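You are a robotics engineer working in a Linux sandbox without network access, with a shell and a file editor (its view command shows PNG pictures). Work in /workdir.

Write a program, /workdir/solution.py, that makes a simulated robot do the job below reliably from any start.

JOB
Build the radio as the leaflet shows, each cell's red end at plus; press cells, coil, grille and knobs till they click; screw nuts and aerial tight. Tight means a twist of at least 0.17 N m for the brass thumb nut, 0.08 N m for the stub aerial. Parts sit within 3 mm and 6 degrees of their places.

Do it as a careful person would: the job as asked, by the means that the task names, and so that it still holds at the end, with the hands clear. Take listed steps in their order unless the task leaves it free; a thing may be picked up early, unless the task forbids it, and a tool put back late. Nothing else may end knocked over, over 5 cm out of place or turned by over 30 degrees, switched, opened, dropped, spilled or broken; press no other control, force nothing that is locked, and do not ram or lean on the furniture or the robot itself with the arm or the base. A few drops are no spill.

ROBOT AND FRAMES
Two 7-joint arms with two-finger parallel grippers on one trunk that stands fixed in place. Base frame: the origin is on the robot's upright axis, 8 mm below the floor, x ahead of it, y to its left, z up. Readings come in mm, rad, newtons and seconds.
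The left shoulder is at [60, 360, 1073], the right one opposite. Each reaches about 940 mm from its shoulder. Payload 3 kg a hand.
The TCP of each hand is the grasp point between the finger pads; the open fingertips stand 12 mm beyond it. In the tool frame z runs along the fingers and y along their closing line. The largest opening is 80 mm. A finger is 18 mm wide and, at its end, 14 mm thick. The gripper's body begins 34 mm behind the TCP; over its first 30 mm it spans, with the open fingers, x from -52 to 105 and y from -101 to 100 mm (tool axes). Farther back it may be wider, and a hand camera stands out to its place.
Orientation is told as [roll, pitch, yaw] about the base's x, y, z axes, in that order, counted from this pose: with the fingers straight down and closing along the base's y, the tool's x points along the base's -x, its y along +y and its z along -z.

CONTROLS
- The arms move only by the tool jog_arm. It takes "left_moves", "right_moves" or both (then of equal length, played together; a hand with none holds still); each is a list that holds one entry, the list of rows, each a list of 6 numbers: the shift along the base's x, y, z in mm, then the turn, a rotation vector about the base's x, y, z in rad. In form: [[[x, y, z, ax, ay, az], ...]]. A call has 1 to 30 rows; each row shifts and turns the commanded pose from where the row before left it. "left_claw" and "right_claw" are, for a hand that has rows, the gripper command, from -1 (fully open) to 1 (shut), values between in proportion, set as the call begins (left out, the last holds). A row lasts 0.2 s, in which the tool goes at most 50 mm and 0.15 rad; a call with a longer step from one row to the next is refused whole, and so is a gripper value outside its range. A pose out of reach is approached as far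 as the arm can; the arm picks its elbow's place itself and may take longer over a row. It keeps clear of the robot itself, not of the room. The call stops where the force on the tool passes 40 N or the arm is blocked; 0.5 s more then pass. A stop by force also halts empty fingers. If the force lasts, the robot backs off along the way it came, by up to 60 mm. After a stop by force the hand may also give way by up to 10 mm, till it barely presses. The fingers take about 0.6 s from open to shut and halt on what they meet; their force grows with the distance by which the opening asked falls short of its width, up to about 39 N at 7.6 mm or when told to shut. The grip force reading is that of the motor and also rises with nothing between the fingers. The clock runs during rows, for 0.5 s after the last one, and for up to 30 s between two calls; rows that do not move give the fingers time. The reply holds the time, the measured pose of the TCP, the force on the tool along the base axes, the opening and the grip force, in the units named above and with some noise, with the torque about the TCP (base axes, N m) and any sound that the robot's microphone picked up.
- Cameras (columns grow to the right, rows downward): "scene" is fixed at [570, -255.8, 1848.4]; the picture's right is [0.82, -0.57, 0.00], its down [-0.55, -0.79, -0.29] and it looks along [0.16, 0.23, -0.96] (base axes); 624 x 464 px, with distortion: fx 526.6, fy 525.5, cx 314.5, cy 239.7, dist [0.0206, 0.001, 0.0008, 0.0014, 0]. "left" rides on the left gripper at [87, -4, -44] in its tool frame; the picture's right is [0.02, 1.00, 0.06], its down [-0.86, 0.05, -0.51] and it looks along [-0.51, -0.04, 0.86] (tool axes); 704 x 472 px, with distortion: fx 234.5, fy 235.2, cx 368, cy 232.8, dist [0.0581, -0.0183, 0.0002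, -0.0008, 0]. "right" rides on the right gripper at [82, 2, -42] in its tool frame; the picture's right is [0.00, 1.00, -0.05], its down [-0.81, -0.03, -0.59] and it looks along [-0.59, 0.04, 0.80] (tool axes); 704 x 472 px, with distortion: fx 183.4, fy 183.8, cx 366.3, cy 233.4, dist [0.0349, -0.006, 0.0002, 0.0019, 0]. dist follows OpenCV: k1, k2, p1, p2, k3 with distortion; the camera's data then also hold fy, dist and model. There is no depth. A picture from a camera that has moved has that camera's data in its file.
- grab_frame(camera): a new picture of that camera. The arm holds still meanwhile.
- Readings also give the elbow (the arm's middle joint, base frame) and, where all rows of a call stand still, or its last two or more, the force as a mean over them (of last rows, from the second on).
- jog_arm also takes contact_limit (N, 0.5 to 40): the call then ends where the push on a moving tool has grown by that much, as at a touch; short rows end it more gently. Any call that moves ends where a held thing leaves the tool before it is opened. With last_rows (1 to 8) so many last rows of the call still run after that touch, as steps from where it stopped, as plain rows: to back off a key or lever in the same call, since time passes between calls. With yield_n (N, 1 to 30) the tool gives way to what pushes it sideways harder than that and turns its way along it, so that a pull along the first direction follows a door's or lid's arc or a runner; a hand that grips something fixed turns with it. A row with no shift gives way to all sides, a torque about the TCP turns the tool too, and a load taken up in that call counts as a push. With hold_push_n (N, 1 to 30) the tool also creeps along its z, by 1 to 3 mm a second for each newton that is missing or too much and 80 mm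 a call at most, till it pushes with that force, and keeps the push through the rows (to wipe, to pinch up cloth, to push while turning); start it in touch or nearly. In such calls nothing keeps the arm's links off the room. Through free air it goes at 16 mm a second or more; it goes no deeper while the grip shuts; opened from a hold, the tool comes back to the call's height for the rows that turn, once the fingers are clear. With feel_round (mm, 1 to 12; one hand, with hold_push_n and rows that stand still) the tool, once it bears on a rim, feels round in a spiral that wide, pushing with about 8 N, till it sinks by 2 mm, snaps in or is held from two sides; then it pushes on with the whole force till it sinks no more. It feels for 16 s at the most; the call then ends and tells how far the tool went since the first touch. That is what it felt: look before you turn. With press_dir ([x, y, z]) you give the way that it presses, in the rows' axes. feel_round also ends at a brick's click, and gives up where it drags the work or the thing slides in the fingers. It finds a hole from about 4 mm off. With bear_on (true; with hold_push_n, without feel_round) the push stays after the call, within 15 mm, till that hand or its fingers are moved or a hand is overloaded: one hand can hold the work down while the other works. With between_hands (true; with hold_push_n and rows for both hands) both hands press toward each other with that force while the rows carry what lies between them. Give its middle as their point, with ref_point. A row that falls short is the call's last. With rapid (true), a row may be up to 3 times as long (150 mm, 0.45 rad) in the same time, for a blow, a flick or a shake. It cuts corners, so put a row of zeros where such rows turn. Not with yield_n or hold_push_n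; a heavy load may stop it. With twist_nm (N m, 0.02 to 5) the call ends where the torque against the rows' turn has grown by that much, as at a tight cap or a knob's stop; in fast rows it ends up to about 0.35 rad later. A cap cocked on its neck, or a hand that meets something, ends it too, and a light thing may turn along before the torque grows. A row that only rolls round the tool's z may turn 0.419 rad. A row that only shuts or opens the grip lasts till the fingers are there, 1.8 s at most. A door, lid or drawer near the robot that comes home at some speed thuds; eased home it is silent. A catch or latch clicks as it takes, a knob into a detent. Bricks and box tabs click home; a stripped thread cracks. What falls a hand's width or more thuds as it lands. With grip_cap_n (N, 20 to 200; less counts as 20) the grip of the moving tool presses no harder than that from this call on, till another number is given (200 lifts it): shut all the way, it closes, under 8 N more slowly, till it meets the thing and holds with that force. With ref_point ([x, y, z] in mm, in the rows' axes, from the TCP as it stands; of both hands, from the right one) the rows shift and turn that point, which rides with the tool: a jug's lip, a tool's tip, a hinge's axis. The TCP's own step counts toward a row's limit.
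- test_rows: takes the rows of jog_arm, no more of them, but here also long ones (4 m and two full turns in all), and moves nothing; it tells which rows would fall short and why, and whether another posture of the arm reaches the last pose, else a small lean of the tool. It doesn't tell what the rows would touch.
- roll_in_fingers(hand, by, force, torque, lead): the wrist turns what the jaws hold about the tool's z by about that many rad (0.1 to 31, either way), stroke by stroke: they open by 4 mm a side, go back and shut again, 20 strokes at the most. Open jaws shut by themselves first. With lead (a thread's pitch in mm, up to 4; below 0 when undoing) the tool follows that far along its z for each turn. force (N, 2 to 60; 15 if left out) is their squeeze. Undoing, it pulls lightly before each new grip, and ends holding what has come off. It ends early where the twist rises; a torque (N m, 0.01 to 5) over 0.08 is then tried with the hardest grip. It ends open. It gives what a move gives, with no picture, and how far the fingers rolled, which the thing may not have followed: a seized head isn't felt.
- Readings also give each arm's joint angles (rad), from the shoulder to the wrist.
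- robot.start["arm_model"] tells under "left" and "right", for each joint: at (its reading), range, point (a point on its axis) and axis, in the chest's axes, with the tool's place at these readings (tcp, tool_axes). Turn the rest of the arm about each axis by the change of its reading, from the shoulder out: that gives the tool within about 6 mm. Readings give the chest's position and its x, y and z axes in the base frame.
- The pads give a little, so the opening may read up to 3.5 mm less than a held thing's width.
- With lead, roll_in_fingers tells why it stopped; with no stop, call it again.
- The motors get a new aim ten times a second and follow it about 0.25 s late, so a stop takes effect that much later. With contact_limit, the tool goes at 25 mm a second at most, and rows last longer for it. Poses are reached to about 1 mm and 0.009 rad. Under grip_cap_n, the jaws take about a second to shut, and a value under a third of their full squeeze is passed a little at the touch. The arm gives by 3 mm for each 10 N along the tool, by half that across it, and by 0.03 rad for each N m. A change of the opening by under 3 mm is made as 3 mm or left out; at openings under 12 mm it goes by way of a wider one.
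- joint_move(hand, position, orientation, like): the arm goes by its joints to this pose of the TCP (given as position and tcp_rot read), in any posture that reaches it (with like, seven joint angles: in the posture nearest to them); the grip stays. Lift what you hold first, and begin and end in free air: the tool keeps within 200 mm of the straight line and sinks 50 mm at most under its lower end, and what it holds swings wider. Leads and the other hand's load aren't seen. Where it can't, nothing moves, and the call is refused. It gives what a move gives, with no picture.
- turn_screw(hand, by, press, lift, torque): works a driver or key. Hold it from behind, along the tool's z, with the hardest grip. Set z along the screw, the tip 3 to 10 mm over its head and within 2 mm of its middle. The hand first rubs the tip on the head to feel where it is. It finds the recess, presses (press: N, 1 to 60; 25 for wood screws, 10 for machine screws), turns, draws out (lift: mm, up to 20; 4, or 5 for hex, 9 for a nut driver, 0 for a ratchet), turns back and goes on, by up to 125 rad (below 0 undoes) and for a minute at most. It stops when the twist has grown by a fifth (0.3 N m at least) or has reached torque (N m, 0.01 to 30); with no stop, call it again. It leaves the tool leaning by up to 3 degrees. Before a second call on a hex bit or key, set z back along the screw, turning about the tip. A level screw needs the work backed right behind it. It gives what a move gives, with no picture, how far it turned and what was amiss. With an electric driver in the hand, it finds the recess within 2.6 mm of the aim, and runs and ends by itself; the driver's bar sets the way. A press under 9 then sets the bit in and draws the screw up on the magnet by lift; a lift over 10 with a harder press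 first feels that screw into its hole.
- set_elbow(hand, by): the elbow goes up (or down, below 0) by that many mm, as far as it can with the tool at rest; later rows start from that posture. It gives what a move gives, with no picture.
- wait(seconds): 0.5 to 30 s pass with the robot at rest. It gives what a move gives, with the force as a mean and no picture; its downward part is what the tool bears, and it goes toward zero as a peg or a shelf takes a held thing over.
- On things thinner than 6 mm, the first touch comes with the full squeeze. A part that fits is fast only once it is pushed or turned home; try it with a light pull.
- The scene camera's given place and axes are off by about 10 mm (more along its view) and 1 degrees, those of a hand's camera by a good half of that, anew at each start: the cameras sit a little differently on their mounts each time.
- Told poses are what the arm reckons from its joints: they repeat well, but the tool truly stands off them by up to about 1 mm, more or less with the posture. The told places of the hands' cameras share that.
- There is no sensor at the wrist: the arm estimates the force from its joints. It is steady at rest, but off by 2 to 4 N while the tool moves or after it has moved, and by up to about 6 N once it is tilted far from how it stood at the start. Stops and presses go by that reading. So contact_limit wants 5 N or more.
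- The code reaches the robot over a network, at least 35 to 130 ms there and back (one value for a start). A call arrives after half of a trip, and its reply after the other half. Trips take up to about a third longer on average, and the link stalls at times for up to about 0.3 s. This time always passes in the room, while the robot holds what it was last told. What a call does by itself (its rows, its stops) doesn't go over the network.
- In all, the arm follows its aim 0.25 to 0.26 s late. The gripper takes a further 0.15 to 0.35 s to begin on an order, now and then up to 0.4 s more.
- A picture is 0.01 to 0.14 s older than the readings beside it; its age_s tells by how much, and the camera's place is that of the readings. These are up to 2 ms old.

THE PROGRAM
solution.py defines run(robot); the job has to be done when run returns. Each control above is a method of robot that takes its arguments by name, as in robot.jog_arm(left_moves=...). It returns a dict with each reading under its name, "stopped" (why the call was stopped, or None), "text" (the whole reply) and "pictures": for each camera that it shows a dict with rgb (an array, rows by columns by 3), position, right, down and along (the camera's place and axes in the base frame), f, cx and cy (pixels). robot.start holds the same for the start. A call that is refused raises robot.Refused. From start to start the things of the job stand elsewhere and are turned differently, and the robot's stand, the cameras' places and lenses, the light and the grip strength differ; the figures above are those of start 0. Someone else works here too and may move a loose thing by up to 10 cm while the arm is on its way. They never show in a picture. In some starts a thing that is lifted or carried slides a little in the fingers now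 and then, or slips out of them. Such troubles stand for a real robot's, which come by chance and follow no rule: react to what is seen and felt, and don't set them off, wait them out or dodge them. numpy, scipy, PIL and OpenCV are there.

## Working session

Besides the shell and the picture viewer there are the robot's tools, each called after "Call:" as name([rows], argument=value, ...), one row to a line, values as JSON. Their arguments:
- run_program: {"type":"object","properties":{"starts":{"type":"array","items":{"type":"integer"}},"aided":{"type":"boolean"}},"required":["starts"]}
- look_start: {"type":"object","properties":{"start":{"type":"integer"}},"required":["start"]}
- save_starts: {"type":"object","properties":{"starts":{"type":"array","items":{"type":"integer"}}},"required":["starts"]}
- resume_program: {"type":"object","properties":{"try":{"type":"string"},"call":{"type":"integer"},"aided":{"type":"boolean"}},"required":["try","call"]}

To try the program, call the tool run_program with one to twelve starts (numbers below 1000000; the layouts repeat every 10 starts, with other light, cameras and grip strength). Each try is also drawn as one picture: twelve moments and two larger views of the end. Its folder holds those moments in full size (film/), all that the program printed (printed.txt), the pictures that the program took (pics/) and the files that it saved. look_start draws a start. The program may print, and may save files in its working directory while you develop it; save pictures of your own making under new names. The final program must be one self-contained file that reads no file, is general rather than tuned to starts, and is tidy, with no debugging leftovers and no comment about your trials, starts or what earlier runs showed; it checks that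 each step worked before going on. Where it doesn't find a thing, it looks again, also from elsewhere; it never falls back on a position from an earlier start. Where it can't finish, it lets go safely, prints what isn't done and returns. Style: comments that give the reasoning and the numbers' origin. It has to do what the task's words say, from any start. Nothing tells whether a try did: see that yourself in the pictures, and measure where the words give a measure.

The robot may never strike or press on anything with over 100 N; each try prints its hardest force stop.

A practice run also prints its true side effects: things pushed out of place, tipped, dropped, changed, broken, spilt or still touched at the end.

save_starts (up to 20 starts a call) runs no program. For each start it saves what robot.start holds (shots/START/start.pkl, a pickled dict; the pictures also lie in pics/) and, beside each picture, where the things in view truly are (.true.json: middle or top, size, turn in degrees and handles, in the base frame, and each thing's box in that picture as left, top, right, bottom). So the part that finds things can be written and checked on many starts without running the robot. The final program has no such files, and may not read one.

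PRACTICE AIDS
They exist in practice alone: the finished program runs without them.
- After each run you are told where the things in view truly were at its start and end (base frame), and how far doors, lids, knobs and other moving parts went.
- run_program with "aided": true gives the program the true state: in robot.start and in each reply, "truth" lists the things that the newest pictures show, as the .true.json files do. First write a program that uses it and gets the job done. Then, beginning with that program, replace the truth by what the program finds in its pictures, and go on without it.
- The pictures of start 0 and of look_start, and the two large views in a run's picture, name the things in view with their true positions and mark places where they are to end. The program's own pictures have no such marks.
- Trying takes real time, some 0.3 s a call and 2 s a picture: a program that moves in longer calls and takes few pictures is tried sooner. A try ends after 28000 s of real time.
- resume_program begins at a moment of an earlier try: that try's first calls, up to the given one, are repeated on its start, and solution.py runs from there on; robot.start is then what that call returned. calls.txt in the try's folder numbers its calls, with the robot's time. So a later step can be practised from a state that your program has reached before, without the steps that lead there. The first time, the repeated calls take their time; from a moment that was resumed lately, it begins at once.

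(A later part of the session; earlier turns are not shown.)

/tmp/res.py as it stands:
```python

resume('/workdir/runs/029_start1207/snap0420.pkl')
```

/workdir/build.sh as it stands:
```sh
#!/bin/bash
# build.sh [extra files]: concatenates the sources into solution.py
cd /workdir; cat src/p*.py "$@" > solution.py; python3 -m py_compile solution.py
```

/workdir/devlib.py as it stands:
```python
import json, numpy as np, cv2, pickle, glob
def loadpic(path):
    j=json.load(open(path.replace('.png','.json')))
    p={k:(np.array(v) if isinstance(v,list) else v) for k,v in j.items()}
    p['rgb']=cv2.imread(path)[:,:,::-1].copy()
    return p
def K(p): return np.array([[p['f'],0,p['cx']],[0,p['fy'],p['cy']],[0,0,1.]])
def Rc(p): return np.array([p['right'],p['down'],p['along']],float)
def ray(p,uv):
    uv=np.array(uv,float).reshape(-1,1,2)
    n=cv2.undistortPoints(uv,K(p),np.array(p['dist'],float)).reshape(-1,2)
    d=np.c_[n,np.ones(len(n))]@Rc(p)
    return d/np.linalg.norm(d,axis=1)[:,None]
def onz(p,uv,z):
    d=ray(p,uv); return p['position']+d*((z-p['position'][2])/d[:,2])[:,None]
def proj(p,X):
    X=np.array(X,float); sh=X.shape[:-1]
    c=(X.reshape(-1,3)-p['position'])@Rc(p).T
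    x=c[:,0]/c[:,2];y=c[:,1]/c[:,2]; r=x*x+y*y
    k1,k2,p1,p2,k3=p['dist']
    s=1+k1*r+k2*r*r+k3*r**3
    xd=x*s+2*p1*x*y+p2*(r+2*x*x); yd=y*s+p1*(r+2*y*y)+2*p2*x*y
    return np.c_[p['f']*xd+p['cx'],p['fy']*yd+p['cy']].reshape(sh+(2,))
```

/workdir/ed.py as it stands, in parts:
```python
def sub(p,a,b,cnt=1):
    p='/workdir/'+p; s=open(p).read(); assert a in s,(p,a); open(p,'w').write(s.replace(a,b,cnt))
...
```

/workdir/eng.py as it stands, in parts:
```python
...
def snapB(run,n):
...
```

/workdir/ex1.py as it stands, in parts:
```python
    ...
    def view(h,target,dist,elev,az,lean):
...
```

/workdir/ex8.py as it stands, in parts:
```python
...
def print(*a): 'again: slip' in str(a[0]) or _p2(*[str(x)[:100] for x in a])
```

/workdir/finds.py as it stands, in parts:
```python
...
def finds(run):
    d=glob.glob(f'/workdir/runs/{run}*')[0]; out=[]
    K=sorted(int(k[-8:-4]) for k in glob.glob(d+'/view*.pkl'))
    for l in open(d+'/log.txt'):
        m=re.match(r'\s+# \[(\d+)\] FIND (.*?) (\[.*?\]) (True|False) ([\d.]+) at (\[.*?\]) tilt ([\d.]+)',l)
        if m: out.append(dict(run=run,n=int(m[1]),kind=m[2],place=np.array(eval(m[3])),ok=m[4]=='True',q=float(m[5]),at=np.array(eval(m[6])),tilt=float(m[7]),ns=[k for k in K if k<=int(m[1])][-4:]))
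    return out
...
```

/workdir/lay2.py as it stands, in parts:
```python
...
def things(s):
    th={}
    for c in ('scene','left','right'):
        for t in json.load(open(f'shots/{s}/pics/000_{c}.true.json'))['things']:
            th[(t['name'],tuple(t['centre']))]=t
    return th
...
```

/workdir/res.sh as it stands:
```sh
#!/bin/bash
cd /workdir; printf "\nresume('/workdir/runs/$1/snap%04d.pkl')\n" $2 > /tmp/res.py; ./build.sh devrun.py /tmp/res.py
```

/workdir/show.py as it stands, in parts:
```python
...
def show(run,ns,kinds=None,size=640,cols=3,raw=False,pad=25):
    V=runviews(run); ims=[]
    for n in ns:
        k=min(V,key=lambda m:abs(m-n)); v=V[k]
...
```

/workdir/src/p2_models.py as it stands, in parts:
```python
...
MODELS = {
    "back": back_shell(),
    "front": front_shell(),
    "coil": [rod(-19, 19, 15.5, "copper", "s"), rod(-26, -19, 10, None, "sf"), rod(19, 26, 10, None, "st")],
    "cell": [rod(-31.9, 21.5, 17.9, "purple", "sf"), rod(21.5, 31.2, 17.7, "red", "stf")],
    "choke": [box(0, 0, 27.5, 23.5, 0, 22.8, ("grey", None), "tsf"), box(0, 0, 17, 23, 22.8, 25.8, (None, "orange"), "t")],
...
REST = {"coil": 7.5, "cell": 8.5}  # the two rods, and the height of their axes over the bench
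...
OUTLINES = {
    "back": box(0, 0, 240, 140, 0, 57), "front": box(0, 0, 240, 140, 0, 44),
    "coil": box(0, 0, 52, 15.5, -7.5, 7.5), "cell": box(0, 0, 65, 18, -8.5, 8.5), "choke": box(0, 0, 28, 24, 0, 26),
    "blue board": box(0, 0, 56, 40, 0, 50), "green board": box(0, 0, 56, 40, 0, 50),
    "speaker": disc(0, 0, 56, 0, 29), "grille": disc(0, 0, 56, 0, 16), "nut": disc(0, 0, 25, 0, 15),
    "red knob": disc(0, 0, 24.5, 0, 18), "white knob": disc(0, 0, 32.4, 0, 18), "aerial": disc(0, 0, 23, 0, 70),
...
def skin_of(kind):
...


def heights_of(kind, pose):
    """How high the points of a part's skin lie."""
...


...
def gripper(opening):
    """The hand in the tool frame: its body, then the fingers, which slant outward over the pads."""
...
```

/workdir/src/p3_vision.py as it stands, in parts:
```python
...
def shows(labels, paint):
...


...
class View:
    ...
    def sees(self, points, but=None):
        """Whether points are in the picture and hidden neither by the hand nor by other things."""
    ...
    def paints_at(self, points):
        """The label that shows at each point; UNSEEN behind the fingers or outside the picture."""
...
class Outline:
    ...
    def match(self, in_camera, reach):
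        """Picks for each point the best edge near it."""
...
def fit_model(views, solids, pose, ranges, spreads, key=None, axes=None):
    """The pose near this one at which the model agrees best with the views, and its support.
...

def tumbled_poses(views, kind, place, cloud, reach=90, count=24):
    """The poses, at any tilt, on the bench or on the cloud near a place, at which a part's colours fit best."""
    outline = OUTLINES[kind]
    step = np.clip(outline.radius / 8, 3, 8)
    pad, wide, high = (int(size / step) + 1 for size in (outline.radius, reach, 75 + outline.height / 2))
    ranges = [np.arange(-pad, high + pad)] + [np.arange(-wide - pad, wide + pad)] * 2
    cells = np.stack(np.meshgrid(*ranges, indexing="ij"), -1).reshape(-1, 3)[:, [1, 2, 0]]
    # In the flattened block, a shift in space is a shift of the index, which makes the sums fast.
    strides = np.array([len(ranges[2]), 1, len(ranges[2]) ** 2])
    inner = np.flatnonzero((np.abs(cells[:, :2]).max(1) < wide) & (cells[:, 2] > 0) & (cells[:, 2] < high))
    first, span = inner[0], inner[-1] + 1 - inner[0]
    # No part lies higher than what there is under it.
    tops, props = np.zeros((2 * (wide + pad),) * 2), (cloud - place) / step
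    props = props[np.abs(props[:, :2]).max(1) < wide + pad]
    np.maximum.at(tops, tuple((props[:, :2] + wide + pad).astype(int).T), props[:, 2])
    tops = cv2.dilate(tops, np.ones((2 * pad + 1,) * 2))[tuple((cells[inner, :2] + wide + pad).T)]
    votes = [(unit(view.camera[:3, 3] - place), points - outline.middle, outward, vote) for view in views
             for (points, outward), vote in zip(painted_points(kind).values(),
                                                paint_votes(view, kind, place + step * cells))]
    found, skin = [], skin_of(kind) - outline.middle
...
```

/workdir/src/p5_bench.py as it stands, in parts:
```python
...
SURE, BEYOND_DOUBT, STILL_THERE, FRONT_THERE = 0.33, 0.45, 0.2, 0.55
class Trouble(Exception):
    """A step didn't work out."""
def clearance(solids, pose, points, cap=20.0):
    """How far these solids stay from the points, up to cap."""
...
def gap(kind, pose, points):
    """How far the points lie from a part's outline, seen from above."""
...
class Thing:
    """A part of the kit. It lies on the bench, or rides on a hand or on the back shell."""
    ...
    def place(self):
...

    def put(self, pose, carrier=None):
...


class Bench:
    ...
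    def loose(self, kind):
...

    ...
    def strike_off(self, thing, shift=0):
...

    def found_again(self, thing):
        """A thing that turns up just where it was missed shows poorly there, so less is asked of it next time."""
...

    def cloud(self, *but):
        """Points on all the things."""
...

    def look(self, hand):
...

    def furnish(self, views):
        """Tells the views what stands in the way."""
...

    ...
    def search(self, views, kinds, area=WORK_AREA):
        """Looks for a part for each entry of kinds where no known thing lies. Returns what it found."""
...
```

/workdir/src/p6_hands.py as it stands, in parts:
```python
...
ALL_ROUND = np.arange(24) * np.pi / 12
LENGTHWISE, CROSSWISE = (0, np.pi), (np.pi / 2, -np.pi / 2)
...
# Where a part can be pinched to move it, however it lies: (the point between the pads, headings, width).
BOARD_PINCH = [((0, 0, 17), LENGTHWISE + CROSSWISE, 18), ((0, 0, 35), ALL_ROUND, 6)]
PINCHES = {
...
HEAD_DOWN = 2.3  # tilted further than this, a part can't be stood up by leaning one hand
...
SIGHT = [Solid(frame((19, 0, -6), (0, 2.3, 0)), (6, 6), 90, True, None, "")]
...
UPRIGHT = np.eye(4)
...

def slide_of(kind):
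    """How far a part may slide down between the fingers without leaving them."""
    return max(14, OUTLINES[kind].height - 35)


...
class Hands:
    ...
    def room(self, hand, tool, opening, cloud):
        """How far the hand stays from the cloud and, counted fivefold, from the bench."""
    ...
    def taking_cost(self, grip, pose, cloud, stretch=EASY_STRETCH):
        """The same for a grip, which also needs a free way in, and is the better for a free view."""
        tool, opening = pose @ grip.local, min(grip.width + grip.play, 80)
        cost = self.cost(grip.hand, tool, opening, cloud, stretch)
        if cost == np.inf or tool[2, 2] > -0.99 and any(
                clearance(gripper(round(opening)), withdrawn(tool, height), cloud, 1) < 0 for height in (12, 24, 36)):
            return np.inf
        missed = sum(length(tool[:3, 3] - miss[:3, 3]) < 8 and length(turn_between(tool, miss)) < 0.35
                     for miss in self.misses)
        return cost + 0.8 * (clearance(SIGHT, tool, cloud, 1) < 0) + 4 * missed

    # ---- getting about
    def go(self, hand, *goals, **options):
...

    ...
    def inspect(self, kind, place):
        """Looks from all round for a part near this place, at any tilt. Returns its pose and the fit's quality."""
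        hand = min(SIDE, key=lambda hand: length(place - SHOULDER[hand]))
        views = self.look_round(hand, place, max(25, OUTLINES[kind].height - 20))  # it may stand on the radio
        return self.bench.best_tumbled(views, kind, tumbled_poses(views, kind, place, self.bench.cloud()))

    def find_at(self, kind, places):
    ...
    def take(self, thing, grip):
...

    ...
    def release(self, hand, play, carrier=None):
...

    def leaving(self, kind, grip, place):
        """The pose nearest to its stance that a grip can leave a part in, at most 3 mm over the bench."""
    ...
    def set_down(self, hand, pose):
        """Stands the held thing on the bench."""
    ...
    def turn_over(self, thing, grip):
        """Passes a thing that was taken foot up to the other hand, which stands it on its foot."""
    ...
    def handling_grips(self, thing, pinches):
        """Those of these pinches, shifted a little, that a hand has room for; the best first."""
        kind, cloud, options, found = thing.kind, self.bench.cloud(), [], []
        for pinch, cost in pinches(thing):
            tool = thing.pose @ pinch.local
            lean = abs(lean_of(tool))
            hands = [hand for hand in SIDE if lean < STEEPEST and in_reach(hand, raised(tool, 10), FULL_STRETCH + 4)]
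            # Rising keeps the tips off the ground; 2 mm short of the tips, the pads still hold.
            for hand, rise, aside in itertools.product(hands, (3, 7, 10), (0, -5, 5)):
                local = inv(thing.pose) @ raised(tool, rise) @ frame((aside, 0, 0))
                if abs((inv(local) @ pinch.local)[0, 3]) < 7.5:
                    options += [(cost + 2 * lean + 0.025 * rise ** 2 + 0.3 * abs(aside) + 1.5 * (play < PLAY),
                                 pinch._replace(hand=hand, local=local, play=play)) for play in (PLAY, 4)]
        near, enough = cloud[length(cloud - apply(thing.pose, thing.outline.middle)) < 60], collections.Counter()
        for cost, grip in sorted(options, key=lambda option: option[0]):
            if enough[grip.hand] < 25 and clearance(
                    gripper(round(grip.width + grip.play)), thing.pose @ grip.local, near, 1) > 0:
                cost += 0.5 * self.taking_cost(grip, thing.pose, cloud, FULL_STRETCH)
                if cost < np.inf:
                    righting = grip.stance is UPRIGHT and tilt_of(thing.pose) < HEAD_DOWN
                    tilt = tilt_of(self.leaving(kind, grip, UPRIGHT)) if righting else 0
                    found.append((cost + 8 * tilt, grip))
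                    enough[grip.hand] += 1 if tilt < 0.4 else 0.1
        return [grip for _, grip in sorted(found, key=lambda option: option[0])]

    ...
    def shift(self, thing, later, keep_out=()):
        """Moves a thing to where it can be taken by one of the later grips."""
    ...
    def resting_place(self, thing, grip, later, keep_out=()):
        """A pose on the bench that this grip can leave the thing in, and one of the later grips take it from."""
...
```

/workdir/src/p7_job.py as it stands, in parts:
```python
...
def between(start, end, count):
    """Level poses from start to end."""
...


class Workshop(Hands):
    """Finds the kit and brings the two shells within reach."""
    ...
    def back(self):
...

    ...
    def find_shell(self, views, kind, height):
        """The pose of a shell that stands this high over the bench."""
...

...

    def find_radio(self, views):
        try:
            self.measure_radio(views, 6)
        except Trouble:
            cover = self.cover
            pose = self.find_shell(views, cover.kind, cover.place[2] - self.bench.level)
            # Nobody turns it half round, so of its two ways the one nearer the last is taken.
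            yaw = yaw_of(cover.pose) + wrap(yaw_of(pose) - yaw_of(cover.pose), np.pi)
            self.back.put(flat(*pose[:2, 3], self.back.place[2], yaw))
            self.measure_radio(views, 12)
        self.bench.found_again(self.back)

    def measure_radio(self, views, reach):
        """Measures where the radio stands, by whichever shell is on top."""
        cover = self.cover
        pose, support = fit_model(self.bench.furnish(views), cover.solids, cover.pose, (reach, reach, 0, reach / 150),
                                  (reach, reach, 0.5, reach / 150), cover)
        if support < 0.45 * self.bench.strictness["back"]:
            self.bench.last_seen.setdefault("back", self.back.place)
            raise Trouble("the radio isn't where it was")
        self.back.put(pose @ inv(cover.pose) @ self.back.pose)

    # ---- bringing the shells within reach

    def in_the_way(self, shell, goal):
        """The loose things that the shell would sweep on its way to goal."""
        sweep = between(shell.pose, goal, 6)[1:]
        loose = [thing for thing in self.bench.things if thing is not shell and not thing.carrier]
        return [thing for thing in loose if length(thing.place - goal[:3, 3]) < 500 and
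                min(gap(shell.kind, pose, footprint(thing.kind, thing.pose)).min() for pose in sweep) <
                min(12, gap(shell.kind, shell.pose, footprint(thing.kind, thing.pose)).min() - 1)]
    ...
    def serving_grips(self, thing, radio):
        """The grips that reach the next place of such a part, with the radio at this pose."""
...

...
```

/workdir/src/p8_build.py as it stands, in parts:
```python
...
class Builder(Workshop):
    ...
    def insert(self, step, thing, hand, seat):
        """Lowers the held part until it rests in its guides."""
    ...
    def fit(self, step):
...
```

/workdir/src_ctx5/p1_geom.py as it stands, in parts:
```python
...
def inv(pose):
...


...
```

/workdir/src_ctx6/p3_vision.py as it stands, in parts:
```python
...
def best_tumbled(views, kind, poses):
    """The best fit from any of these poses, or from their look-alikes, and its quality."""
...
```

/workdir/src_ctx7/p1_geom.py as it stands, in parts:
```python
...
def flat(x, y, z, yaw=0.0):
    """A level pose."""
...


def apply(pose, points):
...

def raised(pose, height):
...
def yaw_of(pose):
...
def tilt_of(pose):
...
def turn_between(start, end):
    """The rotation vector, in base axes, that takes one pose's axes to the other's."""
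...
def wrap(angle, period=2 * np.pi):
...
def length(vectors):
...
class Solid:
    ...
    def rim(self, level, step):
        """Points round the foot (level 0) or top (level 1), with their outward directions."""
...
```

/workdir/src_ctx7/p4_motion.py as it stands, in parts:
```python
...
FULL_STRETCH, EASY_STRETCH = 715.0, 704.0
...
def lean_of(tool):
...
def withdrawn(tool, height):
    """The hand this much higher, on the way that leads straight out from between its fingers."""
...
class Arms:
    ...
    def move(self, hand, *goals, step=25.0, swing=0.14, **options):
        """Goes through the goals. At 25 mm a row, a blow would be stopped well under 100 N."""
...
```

```bash
cd /workdir && cp -r src src_ctx8 && grep -h "isn't where" runs/02[348]_*/printed.txt | sed 's/^\[[0-9]*\] //' | sort | uniq -c; cat > /tmp/e.py <<'E'
import sys; sys.path.insert(0,'/workdir')
from ed import *
H='/workdir/src/p6_hands.py'; J='/workdir/src/p7_job.py'; V='/workdir/src/p3_vision.py'
sub(H,'''        tool, opening = pose @ grip.local, min(grip.width + grip.play, 80)
        cost = self.cost(grip.hand, tool, opening, cloud, stretch)
        if cost == np.inf or tool[2, 2] > -0.99 and any(
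                clearance(gripper(round(opening)), withdrawn(tool, height), cloud, 1) < 0 for height in (12, 24, 36)):
            return np.inf
        missed = sum(length(tool[:3, 3] - miss[:3, 3]) < 8 and length(turn_between(tool, miss)) < 0.35
                     for miss in self.misses)
        return cost + 0.8 * (clearance(SIGHT, tool, cloud, 1) < 0) + 4 * missed
''','''        tool, opening = pose @ grip.local, min(grip.width + grip.play, 80)
        if self.cost(grip.hand, tool, opening, cloud, stretch) == np.inf:
            return np.inf
        # Turned half round, the hand puts its fingers in the same places.
        missed = sum(length(tool[:3, 3] - miss[:3, 3]) < 8 and np.abs(np.diag(inv(tool) @ miss)).min() > 0.94
                     for miss in self.misses)
        return (self.cost(grip.hand, tool, opening, swept(tool, cloud), stretch)
                + 0.8 * (clearance(SIGHT, tool, cloud, 1) < 0) + 4 * missed ** 2)
''')
sub(H,'''def slide_of(kind):''','''def swept(tool, cloud):
    """The cloud, drawn out along the way by which the fingers come to this pose."""
    way, offsets = (withdrawn(tool, 1) - tool)[:3, 3], cloud - tool[:3, 3]
    near = cloud[(length(offsets) < 70) & (offsets[:, 2] > -20)]
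    return np.vstack([cloud] + [near[near[:, 2] - depth > tool[2, 3] - 20] - depth * way for depth in range(4, 60, 4)])


def slide_of(kind):''')
sub(H,'''BOARD_PINCH = [((0, 0, 17), LENGTHWISE + CROSSWISE, 18), ((0, 0, 35), ALL_ROUND, 6)]''',
'''BOARD_PINCH = [((0, 0, 17), LENGTHWISE + CROSSWISE, 18), ((0, 0, 35), ALL_ROUND, 6), ((0, 0, 43), ALL_ROUND, 6)]''')
sub(H,'''        return self.bench.best_tumbled(views, kind, tumbled_poses(views, kind, place, self.bench.cloud()))
''','''        fits = []
        # Something else of its colour may draw all the guesses, so the next ones keep away from there.
        while len(fits) < 2 and not any(quality > BEYOND_DOUBT for _, quality in fits):
            shunned = [apply(pose, OUTLINES[kind].middle) for pose, _ in fits]
            fits.append(self.bench.best_tumbled(views, kind, tumbled_poses(views, kind, place, self.bench.cloud(), shunned)))
        return max(fits, key=lambda fit: fit[1])
''')
sub(V,'''def tumbled_poses(views, kind, place, cloud, reach=90, count=24):''','''def tumbled_poses(views, kind, place, cloud, shunned=(), reach=90, count=24):''')
sub(V,'''    first, span = inner[0], inner[-1] + 1 - inner[0]
''','''    for point in shunned:
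        inner = inner[length((place - point + step * cells[inner])[:, :2]) > min(outline.radius, 50)]
    first, span = inner[0], inner[-1] + 1 - inner[0]
''')
between(J,'''    def find_radio(self, views):''','''    # ---- bringing the shells''','''    def find_radio(self, views):
        """Measures the radio from afar: where it was, or where its colour shows, if that fits better."""
        cover = self.cover
        pose = self.find_shell(views, cover.kind, cover.place[2] - self.bench.level)
        # Nobody turns it half round, so of its two ways the one nearer the last is taken.
        yaw = yaw_of(cover.pose) + wrap(yaw_of(pose) - yaw_of(cover.pose), np.pi)
        pose, support = self.fit_cover(views, flat(*pose[:2, 3], cover.place[2], yaw), 12)
        if support > self.fit_cover(views, cover.pose, 6)[1] + 0.03:
            self.back.put(pose @ inv(cover.pose) @ self.back.pose)
        self.measure_radio(views, 6)
        self.bench.found_again(self.back)

    def fit_cover(self, views, pose, reach):
        """Fits the shell that is on top. Returns its pose and the share of its edges that show."""
        cover = self.cover
        pose, support = fit_model(self.bench.furnish(views), cover.solids, pose, (reach, reach, 0, reach / 150),
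                                  (reach, reach, 0.5, reach / 150), cover)
        # A scuffed bench has edges everywhere, but its colour shows on a fifth of a shell at most.
        skin = apply(pose, skin_of(cover.kind)[::7])
        bare = np.hstack([shows(view.paints_at(skin[view.sees(skin, cover)]), "bench") for view in views])
        return pose, support if bare.sum() < 0.4 * len(bare) else 0

    def measure_radio(self, views, reach):
        pose, support = self.fit_cover(views, self.cover.pose, reach)
        if support < 0.45 * self.bench.strictness["back"]:
            self.bench.last_seen.setdefault("back", self.back.place)
            raise Trouble("the radio isn't where it was")
        self.back.put(pose @ inv(self.cover.pose) @ self.back.pose)

''')
E
cat ed.py; python3 /tmp/e.py && ./build.sh && sed -n '/def find_radio/,/def in_the_way/p' src/p7_job.py | tail -12; cat finds.py find1.py; cat src/p4_motion.py | sed -n '/^class Arms/,$p'
```

```text
      4 Trying again: the cell isn't where it was.
      1 Trying again: the choke isn't where it was.
      1 Trying again: the coil isn't where it was.
      3 Trying again: the front isn't where it was.
      2 Trying again: the green board isn't where it was.
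      1 Trying again: the grille isn't where it was.
      1 Trying again: the nut isn't where it was.
      1 Trying again: the white knob isn't where it was.
def sub(p,a,b,cnt=1):
    p='/workdir/'+p; s=open(p).read(); assert a in s,(p,a); open(p,'w').write(s.replace(a,b,cnt))
def between(p,a,b,new):
    p='/workdir/'+p; s=open(p).read(); i=s.index(a); j=s.index(b,i) if b else len(s); open(p,'w').write(s[:i]+new+s[j:])
# finds.py: lists the FIND events of runs, with their 4 views
from eng import *; import sys
def finds(run):
    d=glob.glob(f'/workdir/runs/{run}*')[0]; out=[]
    K=sorted(int(k[-8:-4]) for k in glob.glob(d+'/view*.pkl'))
    for l in open(d+'/log.txt'):
        m=re.match(r'\s+# \[(\d+)\] FIND (.*?) (\[.*?\]) (True|False) ([\d.]+) at (\[.*?\]) tilt ([\d.]+)',l)
        if m: out.append(dict(run=run,n=int(m[1]),kind=m[2],place=np.array(eval(m[3])),ok=m[4]=='True',q=float(m[5]),at=np.array(eval(m[6])),tilt=float(m[7]),ns=[k for k in K if k<=int(m[1])][-4:]))
    return out
def views_of(f):
    V=runviews(f['run'],f['ns']); views=[V[n] for n in f['ns']]
    b=Bench(None); b.level=views[0].level; b.things=views[0].things
    return b.furnish(views),b
from finds import *; import time,pickle
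from multiprocessing import Pool
J=int(os.environ.get('J',0))
def one(f):
    views,b=views_of(f); t0=time.time(); kind=f['kind']; place=f['place']+(J>0)*np.r_[np.random.default_rng(J+f['n']).uniform(-8,8,2),0]
    P=tumbled_poses(views,kind,place,b.cloud()); pose,q=b.best_tumbled(views,kind,P)
    o=OLD.get((f['run'],f['n'])); hit=None
    if o and o[1]>SURE:
        M=OUTLINES[kind].middle; ax=0 if kind in REST else 2
        hit=[i for i,p in enumerate(P) if length(apply(p,M)-apply(o[0],M))<8 and abs(p[:3,ax]@o[0][:3,ax])>.9]
    return f,pose,q,time.time()-t0,hit
OLD=pickle.load(open('find_base.pkl','rb'))
if __name__=='__main__':
    F=[]
    for d in sorted(glob.glob('runs/0[2-9][0-9]_*')):
        r=d.split('/')[-1]
        if r[:3]<'024' or not os.path.exists(d+'/log.txt') or not glob.glob(d+'/pics/*.png'): continue
        if len(sys.argv)>2 and not any(a in r for a in sys.argv[2:]): continue
        ff=finds(r); F+=[f for f in ff if f['ok']]+[f for f in ff if not f['ok']][:4]
    with Pool(2) as p: R=p.map(one,F,1)
    for f,pose,q,t,hit in R:
        o=OLD.get((f['run'],f['n']),(frame(f['at']),f['q']*f['ok']))
        if (q>SURE)!=(o[1]>SURE) or q>SURE and length(pose[:3,3]-o[0][:3,3])>2.5 or .25<q<.45 or hit is not None and (not hit or hit[0]>10):
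            print(f['run'],f['n'],f['kind'],'old %.2f'%o[1],np.round(o[0][:3,3]),'new %.2f'%q,np.round(pose[:3,3]),'tilt %.2f'%tilt_of(pose),hit)
    print(len(R),'found',sum(r[2]>SURE for r in R),'time max %.1f'%max(r[3] for r in R))
    if sys.argv[1]=='save': pickle.dump({**OLD,**{(f['run'],f['n']):(pose,q) for f,pose,q,t,_ in R}},open('find_base.pkl','wb'))
class Arms:
    """Both arms with their cameras. Rows count from the commanded pose, so that is kept."""

    def __init__(self, robot):
        self.robot = robot
        self.state = robot.start
        self.lenses = {hand: Lens() for hand in SIDE}
        self.aim = {hand: self.pose(hand) for hand in SIDE}
        self.snaps = 0  # how often a part has been heard to snap home

    def pose(self, hand):
        pose = frame(self.state[hand + "_position"] - self.lenses[hand].bias)
        pose[:3, :3] = Rotation.from_euler("xyz", self.state[hand + "_tcp_rot"]).as_matrix()
        return pose @ FINGERS_DOWN

    def opening(self, hand):
        return self.state[hand + "_opening"]

    def twist(self, hand):
        return self.state[hand + "_joint angles"][6] - TWIST_MIDDLE

    def call(self, control, **arguments):
        reply = getattr(self.robot, control)(**arguments)
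        if "left_position" in reply:
            self.state = reply
        self.snaps += len(re.findall("heard:.*(snap|click)", reply["text"]))
        return reply

    def jog(self, hand, poses, **options):
        """Runs the hand through these poses, a row each. Returns why it stopped, or None."""
        for first in range(0, len(poses), 30):
            rows, last = [], self.aim[hand]
            for pose in poses[first:first + 30]:
                rows.append([float(value) for value in np.r_[pose[:3, 3] - last[:3, 3], turn_between(last, pose)]])
                last = pose
            reply = self.call("jog_arm", **{hand + "_moves": [rows]}, **options)
            stop = reply["stopped"] or ("out of reach" if "out of reach" in reply["text"] else None)
            self.aim[hand] = self.pose(hand) if stop or "hold_push_n" in options else last
            if stop:
                return stop
        return None

    def move(self, hand, *goals, step=25.0, swing=0.14, **options):
        """Goes through the goals. At 25 mm a row, a blow would be stopped well under 100 N."""
        poses, last = [], self.aim[hand]
        for goal in goals:
            poses += path_between(hand, last, goal, step, swing, 0 if poses else self.twist(hand))
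            last = goal
        return self.jog(hand, poses, **options)

    def settle(self, hand, goal, within=0.35):
        """Brings the measured pose close to goal; the joints move in steps of up to 1 mm."""
        for _ in range(5):
            now = self.pose(hand)
            miss, turn = goal[:3, 3] - now[:3, 3], turn_between(now, goal)
            if length(miss[:2]) < within and abs(miss[2]) < 1.0 and length(turn) < 0.012:
                break
            aim = frame(turn=0.5 * turn) @ self.aim[hand]
            aim[:3, 3] = self.aim[hand][:3, 3] + 0.8 * miss
            if self.jog(hand, path_between(hand, self.aim[hand], aim, 20) + [aim]):
                break

    def set_opening(self, hand, opening):
        """Opens or shuts the fingers; a row that does nothing else lasts till they are there."""
        self.jog(hand, [self.aim[hand]], **{hand + "_claw": float(np.clip(1 - opening / 40, -1, 1))})
        return self.opening(hand)

    def roll(self, hand, **options):
        """Turns what lies between the fingers stroke by stroke. Returns why that stopped, if it did."""
        stop = self.call("roll_in_fingers", hand=hand, **options)["stopped"]
        self.aim[hand] = self.pose(hand)
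        return stop or ""

    def rebase(self, hand, bias, views):
        """Takes bias off all that this arm reads from now on, and off the views that it has taken."""
        self.lenses[hand].bias = self.lenses[hand].bias + bias
        self.aim[hand] = frame(-bias) @ self.aim[hand]
        for view in views:
            view.tool = frame(-bias) @ view.tool

    def look(self, hand):
        # A picture is up to 0.14 s older than the readings, so the arm has to be at rest first.
        self.jog(hand, [self.aim[hand]])
        picture = self.call("grab_frame", camera=hand)["pictures"][hand]
        # Small errors add up in the count of the commanded pose; at rest the readings put it right.
        now = self.pose(hand)
        if length(now[:3, 3] - self.aim[hand][:3, 3]) > 2 or length(turn_between(now, self.aim[hand])) > 0.02:
            self.aim[hand] = now
        return View(picture, self.lenses[hand], self.pose(hand), self.opening(hand))Traceback (most recent call last):
  File "/tmp/e.py", line 4, in <module>
    sub(H,'''        tool, opening = pose @ grip.local, min(grip.width + grip.play, 80)
    ~~~^^^^^^^^^^^^^^^^^^^^^^^^^^^^^^^^^^^^^^^^^^^^^^^^^^^^^^^^^^^^^^^^^^^^^^^^^^^^^^^^
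            cost = self.cost(grip.hand, tool, opening, cloud, stretch)
            ^^^^^^^^^^^^^^^^^^^^^^^^^^^^^^^^^^^^^^^^^^^^^^^^^^^^^^^^^^
    ...<13 lines>...
                    + 0.8 * (clearance(SIGHT, tool, cloud, 1) < 0) + 4 * missed ** 2)
                    ^^^^^^^^^^^^^^^^^^^^^^^^^^^^^^^^^^^^^^^^^^^^^^^^^^^^^^^^^^^^^^^^^
    ''')
    ^^^^
  File "/workdir/ed.py", line 2, in sub
    p='/workdir/'+p; s=open(p).read(); assert a in s,(p,a); open(p,'w').write(s.replace(a,b,cnt))
                       ~~~~^^^
FileNotFoundError: [Errno 2] No such file or directory: '/workdir//workdir/src/p6_hands.py'
```

```bash
cd /workdir && sed -i "s#'/workdir/src/#'src/#g" /tmp/e.py && cat >> /tmp/e.py <<'E'
sub(H,'''        return [grip for _, grip in sorted(found, key=lambda option: option[0])]
''','''        return found
''')
sub(H,'''        """Those of these pinches, shifted a little, that a hand has room for; the best first."""''',
'''        """Those of these pinches, shifted a little, that a hand has room for, with their costs."""''')
between(H,'''        for pinches in (square_pinches, rough_pinches):''','''        self.bench.strike_off(thing)  # it may''','''        options, tried = self.handling_grips(thing, square_pinches), collections.Counter()
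        if all(cost > ROUGH for cost, _ in options):
            options += self.handling_grips(thing, rough_pinches)
        for _, grip in sorted(options, key=lambda option: option[0]):
            if grip.stance is UPRIGHT and tilt_of(thing.pose) > HEAD_DOWN:
                self.take(thing, grip)
                return self.turn_over(thing, grip)
            tried[grip.hand, grip.stance is UPRIGHT] += 1
            if tried[grip.hand, grip.stance is UPRIGHT] < 3:
                pose = self.resting_place(thing, grip, later, keep_out)
                if pose is not None:
                    self.take(thing, grip)
                    return self.set_down(grip.hand, pose)
''')
sub(H,'''                   np.ptp(across) / 10 + length(point - skin.mean(0)) / 15)''','''                   ROUGH + np.ptp(across) / 10 + length(point - skin.mean(0)) / 15)''')
sub(H,'''# Views of a place from all round''','''ROUGH = 12.0  # what a grip costs more that doesn't hold a part square
# Views of a place from all round''')
sub(J,'''    # ---- getting to know the bench
''','''    def take(self, thing, grip):
        """A part that has fallen into the radio may be wedged there, and mustn't bring the radio along."""
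        inside = not thing.carrier and thing.kind != "front" and gap("back", self.back.pose, thing.place[None])[0] < 0
        super().take(thing, grip)
        hand, start = grip.hand, self.arms.aim[grip.hand]
        if inside:
            self.go(hand, raised(start, 25), step=4)
            try:
                self.measure_radio([self.bench.look(hand)], 5)
            except Trouble:
                self.arms.move(hand, start, step=3, contact_limit=10)
                self.release(hand, grip.play)
                self.misses.append(start)
                raise

    # ---- getting to know the bench
''')
E
python3 /tmp/e.py && ./build.sh && cat > stable1.py <<'E'
# best grips for the stable attitudes of each part on the free bench
from eng import *; import sys,time
from scipy.spatial import ConvexHull
from multiprocessing import Pool
COM={'blue board':(0,0,11),'aerial':(0,0,20),'speaker':(0,0,14)}
def stable(kind):
    P=np.vstack([apply(s.pose,s.rim(l,4)[0]) for s in MODELS[kind] for l in (0,1)]); H=ConvexHull(P); c=np.array(COM.get(kind,OUTLINES[kind].middle),float); out=[]
    for eq in H.equations:
        n=eq[:3]; d=-(eq[3]+n@c); f=c+d*n
        if (H.equations[:,:3]@f+H.equations[:,3]).max()<.05:
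            key=np.array([0,0,np.arccos(np.clip(n[2],-1,1))]) if OUTLINES[kind].is_round else np.array([n[0],0,0]) if kind in REST else n
            if all(length(key-k)>.2 for k,_ in out): out.append((key,n))
    R=[]
    for _,n in out:
        T=np.eye(4); T[:3,:3]=Rotation.align_vectors([[0,0,-1]],[n])[0].as_matrix(); R.append(T)
    return R
def one(a):
    kind,i=a; res=[]; t0=time.time()
    for yaw,xy in ((0,(640,250)),(1.3,(700,-250)),(2.7,(560,200)),(4.4,(760,250))):
        B=snapB('028_start1200',int(sorted(glob.glob('runs/028_start1200/snap*'))[1][-8:-4])); b=B.bench; b.things=b.things[:1]
        T=flat(*xy,0,yaw)@stable(kind)[i]; T=raised(T,b.level-heights_of(kind,T).min()); t=Thing(kind,T); b.things.append(t)
        o=sorted(B.handling_grips(t,square_pinches),key=lambda o:o[0])
        if o:
            c,g=o[0]; tool=T@g.local
            res.append('c%.1f w%d l%.1f room%.1f left%.2f'%(c,g.width,lean_of(tool),clearance(gripper(round(g.width+g.play)),tool,swept(tool,b.cloud())),tilt_of(B.leaving(kind,g,UPRIGHT))))
        else: res.append('NONE')
    return kind,round(tilt_of(T),2),' | '.join(res),round(time.time()-t0)
if __name__=='__main__':
    A=[(k,i) for k in sys.argv[1:] or ('coil','cell','choke','speaker','blue board','nut','grille','red knob','white knob','aerial') for i,T in enumerate(stable(k)) if tilt_of(T)>.1 and not(k in REST and abs(T[2,0])<.3)]
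    with Pool(2) as p:
        for r in p.map(one,A,1): print(*r)
E
timeout 550 python3 -u stable1.py
```

```text
coil 1.57 c5.2 w15 l0.7 room5.9 left0.19 | c5.1 w15 l0.7 room5.9 left0.19 | c5.4 w15 l0.7 room5.9 left0.19 | c5.2 w15 l0.7 room5.9 left0.19 2
coil 1.57 c5.3 w15 l0.7 room5.9 left0.19 | c6.1 w15 l-1.0 room5.9 left0.17 | c5.1 w15 l0.7 room5.9 left0.19 | c5.4 w15 l0.7 room5.9 left0.19 3
cell 1.57 c4.1 w17 l0.6 room5.6 left0.14 | c4.1 w17 l0.6 room5.6 left0.14 | c4.4 w17 l0.6 room5.6 left0.14 | c4.1 w17 l0.6 room5.6 left0.14 2
cell 1.57 c4.3 w17 l0.6 room5.6 left0.14 | c5.7 w17 l-1.0 room5.6 left0.13 | c4.1 w17 l0.6 room5.6 left0.14 | c4.3 w17 l0.6 room5.6 left0.14 3
choke 1.57 NONE | NONE | NONE | NONE 0
choke 1.57 NONE | NONE | NONE | NONE 0
choke 1.57 c4.8 w24 l0.5 room6.2 left0.09 | c6.2 w24 l-0.9 room6.2 left0.20 | c4.6 w24 l0.5 room6.2 left0.09 | c4.8 w24 l0.5 room6.2 left0.09 4
choke 1.57 NONE | NONE | NONE | NONE 0
choke 1.57 c4.9 w28 l0.5 room6.2 left0.09 | c4.8 w28 l0.5 room6.2 left0.09 | c4.6 w28 l0.5 room6.2 left0.09 | c4.6 w28 l0.5 room6.2 left0.09 3
choke 1.57 c4.6 w28 l0.5 room6.2 left0.09 | c4.7 w28 l0.5 room6.2 left0.09 | c4.6 w28 l0.5 room6.2 left0.09 | c8.1 w28 l0.3 room6.2 left0.29 3
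choke 1.57 c4.6 w24 l0.5 room6.2 left0.09 | c4.6 w24 l0.5 room6.2 left0.09 | c4.9 w24 l0.5 room6.2 left0.09 | c4.6 w24 l0.5 room6.2 left0.09 2
choke 1.57 NONE | NONE | NONE | NONE 0
choke 3.14 c1.2 w28 l-0.0 room6.2 left2.60 | c1.2 w24 l-0.0 room6.2 left2.60 | c1.2 w28 l-0.0 room6.2 left2.60 | c1.2 w28 l-0.0 room6.2 left2.59 2
speaker 0.93 c2.4 w56 l0.0 room5.7 left0.00 | c2.5 w56 l0.0 room5.7 left0.00 | c2.2 w56 l0.0 room5.7 left0.00 | c2.5 w56 l0.0 room5.7 left0.00 3
speaker 3.14 c4.7 w27 l-0.0 room2.7 left2.45 | c4.7 w27 l-0.0 room2.7 left2.45 | c4.7 w27 l-0.0 room2.7 left2.45 | c4.7 w27 l-0.0 room2.7 left2.45 6
blue board 1.91 c15.8 w6 l0.4 room2.8 left0.49 | c15.9 w6 l0.4 room2.8 left0.49 | c15.8 w6 l0.4 room2.8 left0.49 | c17.9 w6 l0.1 room5.5 left0.79 14
blue board 1.91 c15.2 w18 l0.3 room1.4 left0.59 | c15.1 w18 l0.3 room1.4 left0.59 | c14.9 w18 l0.3 room1.4 left0.59 | c14.9 w18 l0.3 room1.4 left0.59 15
blue board 2.05 c17.3 w6 l0.4 room3.4 left0.59 | c21.3 w6 l-0.6 room1.2 left0.68 | c17.1 w6 l0.4 room3.4 left0.59 | c17.4 w6 l0.3 room3.9 left0.69 16
blue board 2.05 c17.1 w6 l0.4 room3.4 left0.59 | c17.1 w6 l0.4 room3.4 left0.59 | c17.9 w6 l0.3 room2.7 left0.69 | c17.1 w6 l0.4 room3.4 left0.59 15
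blue board 3.14 NONE | NONE | NONE | NONE 35
nut 3.13 c2.3 w25 l-0.0 room6.2 left2.60 | c2.2 w25 l-0.0 room6.2 left2.59 | c2.3 w25 l-0.0 room6.2 left2.59 | c2.2 w25 l-0.0 room6.2 left2.60 3
nut 1.57 c6.9 w25 l0.5 room5.7 left0.23 | c9.3 w25 l-0.8 room3.7 left0.34 | c6.8 w25 l0.5 room5.7 left0.23 | c7.0 w25 l0.5 room5.7 left0.23 6
grille 1.57 c5.9 w56 l-1.0 room6.0 left0.17 | c5.5 w56 l0.6 room6.0 left0.14 | c4.5 w56 l0.6 room6.0 left0.14 | c4.5 w56 l0.6 room6.0 left0.14 3
grille 3.14 c3.6 w56 l-0.0 room6.3 left2.52 | c3.6 w56 l-0.0 room6.3 left2.52 | c3.6 w56 l-0.0 room6.3 left2.52 | c3.6 w56 l-0.0 room6.3 left2.52 5
red knob 1.7 c8.4 w23 l-0.9 room5.9 left0.29 | c15.5 w23 l-0.3 room5.9 left0.90 | c7.3 w23 l0.5 room5.9 left0.26 | c7.4 w23 l0.5 room5.9 left0.26 5
red knob 3.14 c1.4 w23 l-0.0 room5.9 left2.60 | c1.4 w23 l-0.0 room5.9 left2.60 | c1.4 w23 l-0.0 room5.9 left2.60 | c1.4 w23 l-0.0 room5.9 left2.59 2
white knob 1.68 c8.6 w31 l-0.8 room5.9 left0.39 | c10.7 w31 l-0.7 room4.0 left0.50 | c6.4 w31 l0.5 room5.9 left0.26 | c6.5 w31 l0.5 room5.9 left0.26 4
white knob 3.14 c1.4 w31 l-0.0 room6.0 left2.60 | c1.4 w31 l-0.0 room6.0 left2.60 | c1.4 w31 l-0.0 room6.0 left2.60 | c1.4 w31 l-0.0 room6.0 left2.59 2
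aerial 1.67 c10.3 w11 l-0.8 room4.0 left0.26 | c10.0 w11 l0.4 room4.9 left0.29 | c8.8 w11 l0.5 room4.4 left0.19 | c13.5 w11 l-0.6 room4.2 left0.45 4
aerial 3.14 c5.4 w11 l-0.0 room0.7 left2.52 | c5.4 w11 l-0.0 room0.7 left2.52 | c5.4 w11 l-0.0 room0.7 left2.52 | c5.4 w11 l-0.0 room0.7 left2.52 3
```

```bash
cd /workdir && cat > /tmp/e.py <<'E'
import sys; sys.path.insert(0,'/workdir')
from ed import *
H='src/p6_hands.py'
sub(H,'''ROUGH = 12.0  # what a grip costs more that doesn't hold a part square
''','''# Costs that outweigh all others: for a grip that doesn't hold a part square, and for one
# that has failed before or has less than about 1.3 mm of room.
ROUGH, RISKY = 50, 100
''')
sub(H,'+ 4 * missed ** 2)','+ 6 * missed)')
sub(H,'''                cost += 0.5 * self.taking_cost(grip, thing.pose, cloud, FULL_STRETCH)
                if cost < np.inf:
''','''                risk = self.taking_cost(grip, thing.pose, cloud, FULL_STRETCH)
                if risk < np.inf:
''')
sub(H,'''                    found.append((cost + 8 * tilt, grip))
                    enough[grip.hand] += 1 if tilt < 0.4 else 0.1
''','''                    found.append((cost + 8 * tilt + 0.5 * risk + RISKY * (risk > 6.8), grip))
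                    enough[grip.hand] += 1 if tilt < 0.4 and risk < 6.8 else 0.1
''')
E
python3 /tmp/e.py; sed -n '/^def stretch_of/,/^def within_reach/p;/^EASY\|STRETCH =/p' src/p4_motion.py
```

```text
FULL_STRETCH, EASY_STRETCH = 715.0, 704.0
def stretch_of(hand, tool):
    return length(wrist_of(hand, tool) - SHOULDER[hand])


def in_reach(hand, tool, stretch=EASY_STRETCH):
    return 330 < stretch_of(hand, tool) < stretch and abs(twist_of(hand, tool)) < TWIST_RANGE


def upper_arm_lean(hand, tool):
    """About what the second joint reads, from the arm model's lengths of upper arm and forearm."""
    wrist, upper, fore = wrist_of(hand, tool) - SHOULDER[hand], 326.6, 392.8
    opening = (upper ** 2 + wrist @ wrist - fore ** 2) / (2 * upper * length(wrist))
    return np.arccos(unit(wrist)[2]) - np.arccos(min(opening, 1)) - 0.255


def within_reach(hand, tool, stretch=EASY_STRETCH):
```

```bash
cd /workdir && cat > shift1.py <<'E'
# what the real SHIFT events of earlier runs would choose now
from eng import *; import sys,time
from multiprocessing import Pool
def one(a):
    run,n,kind,at,old=a; B=snapB(run,n); t=min(B.bench.loose(kind),key=lambda t:length(t.place-at),default=None)
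    if not t: return
    res=[]; B.take=lambda t,g: res.append(g); B.set_down=B.turn_over=lambda *a:0; t0=time.time()
    try: B.shift(t,B.serving_grips(t,B.back.pose))
    except Trouble: return run,n,kind,'FAIL'
    g=res[0]; return run[4:],n,kind,at[:2],old,'->',g.hand,'%.2f'%lean_of(t.pose@g.local),'rough'*(g.stance is not UPRIGHT),'risk %.1f'%B.taking_cost(g,t.pose,B.bench.cloud(),FULL_STRETCH),round(time.time()-t0)
A=[]
for r in sys.argv[1:]:
  for d in sorted(glob.glob(f'runs/{r}*')):
    L=open(d+'/log.txt').read().split('\n')
    for i,l in enumerate(L):
        m=re.match(r'\s+# \[(\d+)\] SHIFT (.*) (\[.*\])',l)
        if m and os.path.exists(d+'/snap%04d.pkl'%int(m[1])):
            o=re.search(r'(left|right).*lean (\S+)',L[i+1]); A.append((d[5:],int(m[1]),m[2],eval(m[3]),o and o.groups()))
with Pool(2) as p:
    for r in p.map(one,A,1):
        if r: print(*r)
E
timeout 550 python3 -u shift1.py 028 | sort -k3 | cut -c1-130 | awk '{print}' | head -60
```

```text
start1208 521 aerial [575.0, -283.0] ('right', '-0.0') -> right -0.00  risk 4.8 1
start1203 703 aerial [633.0, -297.0] ('right', '-0.0') -> right -0.00  risk 4.8 1
start1201 616 aerial [663.0, -320.0] ('right', '-0.0') -> right -0.00  risk 4.8 1
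start1209 559 aerial [693.0, -267.0] ('right', '-0.0') -> right -0.00  risk 4.8 1
start1219 684 aerial [693.0, -268.0] ('right', '-0.0') -> right -0.00  risk 4.8 1
start1205 373 aerial [739.0, -405.0] ('right', '-0.0') -> right -0.00  risk 4.8 1
start1208 248 blue board [880.0, 256.0] ('left', '0.5') -> left 0.50  risk 3.2 1
start1204 407 blue board [902.0, 231.0] ('left', '-0.7') -> left -0.70  risk 6.0 1
start1206 294 blue board [913.0, 138.0] ('left', '-0.7') -> left -0.70  risk 6.4 1
start1216 309 blue board [915.0, 136.0] ('left', '-0.8') -> left -0.80  risk 6.4 1
start1219 387 blue board [927.0, 291.0] ('left', '-0.9') -> left -0.70  risk 3.2 1
start1209 281 blue board [927.0, 293.0] ('left', '-0.9') -> left -0.70  risk 3.1 1
start1203 176 cell [556.0, 331.0] ('left', '-0.0') -> left -0.00  risk 2.0 1
start1204 169 cell [610.0, 153.0] ('right', '-0.1') -> right -0.10  risk 2.0 1
start1207 186 cell [653.0, 231.0] ('left', '-0.0') -> left -0.00  risk 2.0 1
start1206 165 cell [657.0, 195.0] ('left', '-0.1') -> left -0.10  risk 2.0 1
start1205 125 cell [670.0, 212.0] ('left', '-0.0') -> left -0.00  risk 1.8 1
start1206 115 cell [670.0, 270.0] ('left', '-0.1') -> left -0.10  risk 2.0 1
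start1216 179 cell [670.0, 270.0] ('left', '-0.1') -> left -0.10  risk 2.0 1
start1202 180 cell [699.0, 274.0] ('left', '-0.0') -> left -0.00  risk 1.8 1
start1204 97 choke [618.0, -169.0] ('right', '-0.0') -> right -0.00  risk 1.8 1
start1203 271 choke [680.0, -49.0] ('left', '0.0') -> left 0.00  risk 2.2 2
start1209 67 coil [604.0, 85.0] ('left', '-0.0') -> left -0.00  risk 2.9 2
start1219 67 coil [605.0, 84.0] ('left', '-0.0') -> left -0.00  risk 3.4 2
start1202 47 coil [613.0, 127.0] ('left', '-0.0') -> left -0.00  risk 1.9 1
start1209 107 coil [627.0, 180.0] ('left', '-0.0') -> left -0.00  risk 2.8 2
start1203 48 coil [684.0, 347.0] ('left', '0.1') -> left -0.00  risk 1.9 1
start1216 101 coil [693.0, 65.0] ('left', '0.01') -> left 0.01  risk 2.3 2
start1205 299 green board [841.0, 243.0] ('left', '0.5') -> left 0.50  risk 3.2 1
start1200 207 green board [845.0, 206.0] ('left', '0.3') -> left 0.30  risk 4.5 1
start1202 280 green board [846.0, 335.0] ('left', '0.3') -> left 0.30  risk 3.0 1
start1203 353 green board [889.0, 302.0] ('left', '0.5') -> left 0.50  risk 5.8 1
start1219 338 green board [899.0, 407.0] ('left', '0.4') -> left 0.40  risk 3.0 0
start1207 283 green board [904.0, 240.0] ('left', '-0.7') -> left -0.70  risk 3.5 1
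start1206 456 grille [835.0, 72.0] ('left', '-0.5') -> left -0.50  risk 2.1 1
start1208 411 grille [836.0, 112.0] ('left', '-0.3') -> left -0.30  risk 2.2 1
start1216 461 grille [836.0, 71.0] ('left', '-0.5') -> left -0.50  risk 2.1 1
start1207 510 grille [854.0, 125.0] ('left', '-0.4') -> left -0.40  risk 2.2 1
start1209 445 grille [860.0, 201.0] ('left', '-0.3') -> left -0.30  risk 2.2 1
start1219 576 grille [861.0, 200.0] ('left', '-0.3') -> left -0.30  risk 2.2 1
start1202 498 grille [872.0, 194.0] ('left', '0.4') -> left -0.50  risk 2.1 1
start1201 504 grille [888.0, 253.0] ('left', '-0.5') -> left -0.50  risk 2.1 1
start1205 535 grille [890.0, 154.0] ('left', '-0.7') -> left -0.70  risk 2.7 1
start1204 659 grille [894.0, 141.0] ('left', '-0.7') -> left -0.70  risk 3.3 1
start1200 427 grille [906.0, 108.0] ('left', '-0.8') -> left -0.80  risk 5.2 1
start1201 399 nut [638.0, -150.0] ('right', '-0.04') -> right -0.04  risk 2.8 1
start1203 509 nut [810.0, -53.0] ('right', '-0.3') -> right -0.30  risk 2.4 5
start1202 352 red knob [713.0, -212.0] ('right', '-0.0') -> right -0.00  risk 1.8 2
start1204 49 red knob [736.0, 63.0] ('left', '-0.0') -> left -0.00  risk 1.8 1
start1207 364 red knob [761.0, -259.0] ('right', '-0.0') -> right -0.00  risk 1.8 1
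start1204 281 speaker [807.0, 117.0] ('left', '0.1') -> left 0.10  risk 2.8 2
start1205 252 speaker [869.0, 48.0] ('left', '-0.7') -> left -0.70  risk 3.8 1
start1207 47 white knob [671.0, 43.0] ('left', '-0.0') -> left -0.00  risk 1.8 1
start1204 450 white knob [727.0, -332.0] ('right', '-0.0') -> right -0.00  risk 1.8 1
start1200 280 white knob [766.0, -274.0] ('right', '-0.0') -> right -0.00  risk 1.8 1
```

```bash
cd /workdir
./res.sh 034_start1305 1091; grep '   #' runs/034_start1305/log.txt | awk -F'[][]' '$2>=1091 && $2<=1200' | cut -c4-150 | grep -v 'height\|seated'
```

```text
# [1091] STEP front cpu 140
# [1091] SHIFT aerial [739.0, -405.0, 726.0]
# [1091] take aerial right [739.0, -405.0, 726.0] lean -0.0 -0.0 [0.0, 0.0, 37.0]
# [1096] refit aerial [-0.4, 0.1, -0.5] 0.7
# [1099] refit aerial [0.4, 0.4, -0.3] 0.62
# [1099] refit aerial [-0.1, -0.1, 0.0] 0.65
# [1103] took 11.5 11.2
# [1108] hold [0.1, 0.1, -0.5] [-0.003, 0.001, 0.0] [0.82, 0.83, 0.24]
# [1112] shifted to [675.0, -405.0, 726.0]
# [1112] GOAL front [922.0, -328.0, 726.0] -> [792.0, -358.0, 726.0]
# [1116] refit front [0.3, 0.5, -0.7] 0.8
# [1119] refit front [-0.4, 0.2, 0.0] 0.49
# [1119] !! Trying again: the front isn't where it was.
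# [1140] REVIEW missing [] new [('front', 921, -328)]
# [1152] FIND front [922.0, -328.0, 726.0] True 0.85 at [922.4, -328.0, 725.7] tilt 0.0
# [1152] STEP front cpu 163
# [1152] GOAL front [922.0, -328.0, 726.0] -> [807.0, -318.0, 726.0]
# [1156] refit front [-0.3, -0.0, -0.2] 0.8
# [1159] refit front [-0.1, 0.3, 0.1] 0.51
# [1159] !! Trying again: the front isn't where it was.
# [1181] REVIEW missing [] new [('front', 921, -328)]
# [1193] FIND front [922.0, -328.0, 726.0] True 0.84 at [922.3, -328.1, 725.5] tilt 0.0
# [1193] STEP front cpu 184
# [1193] GOAL front [922.0, -328.0, 725.0] -> [807.0, -318.0, 725.0]
# [1197] refit front [-0.2, 0.3, 0.1] 0.77
# [1200] refit front [0.1, 0.1, 0.1] 0.51
# [1200] !! Trying again: the front isn't where it was.
```

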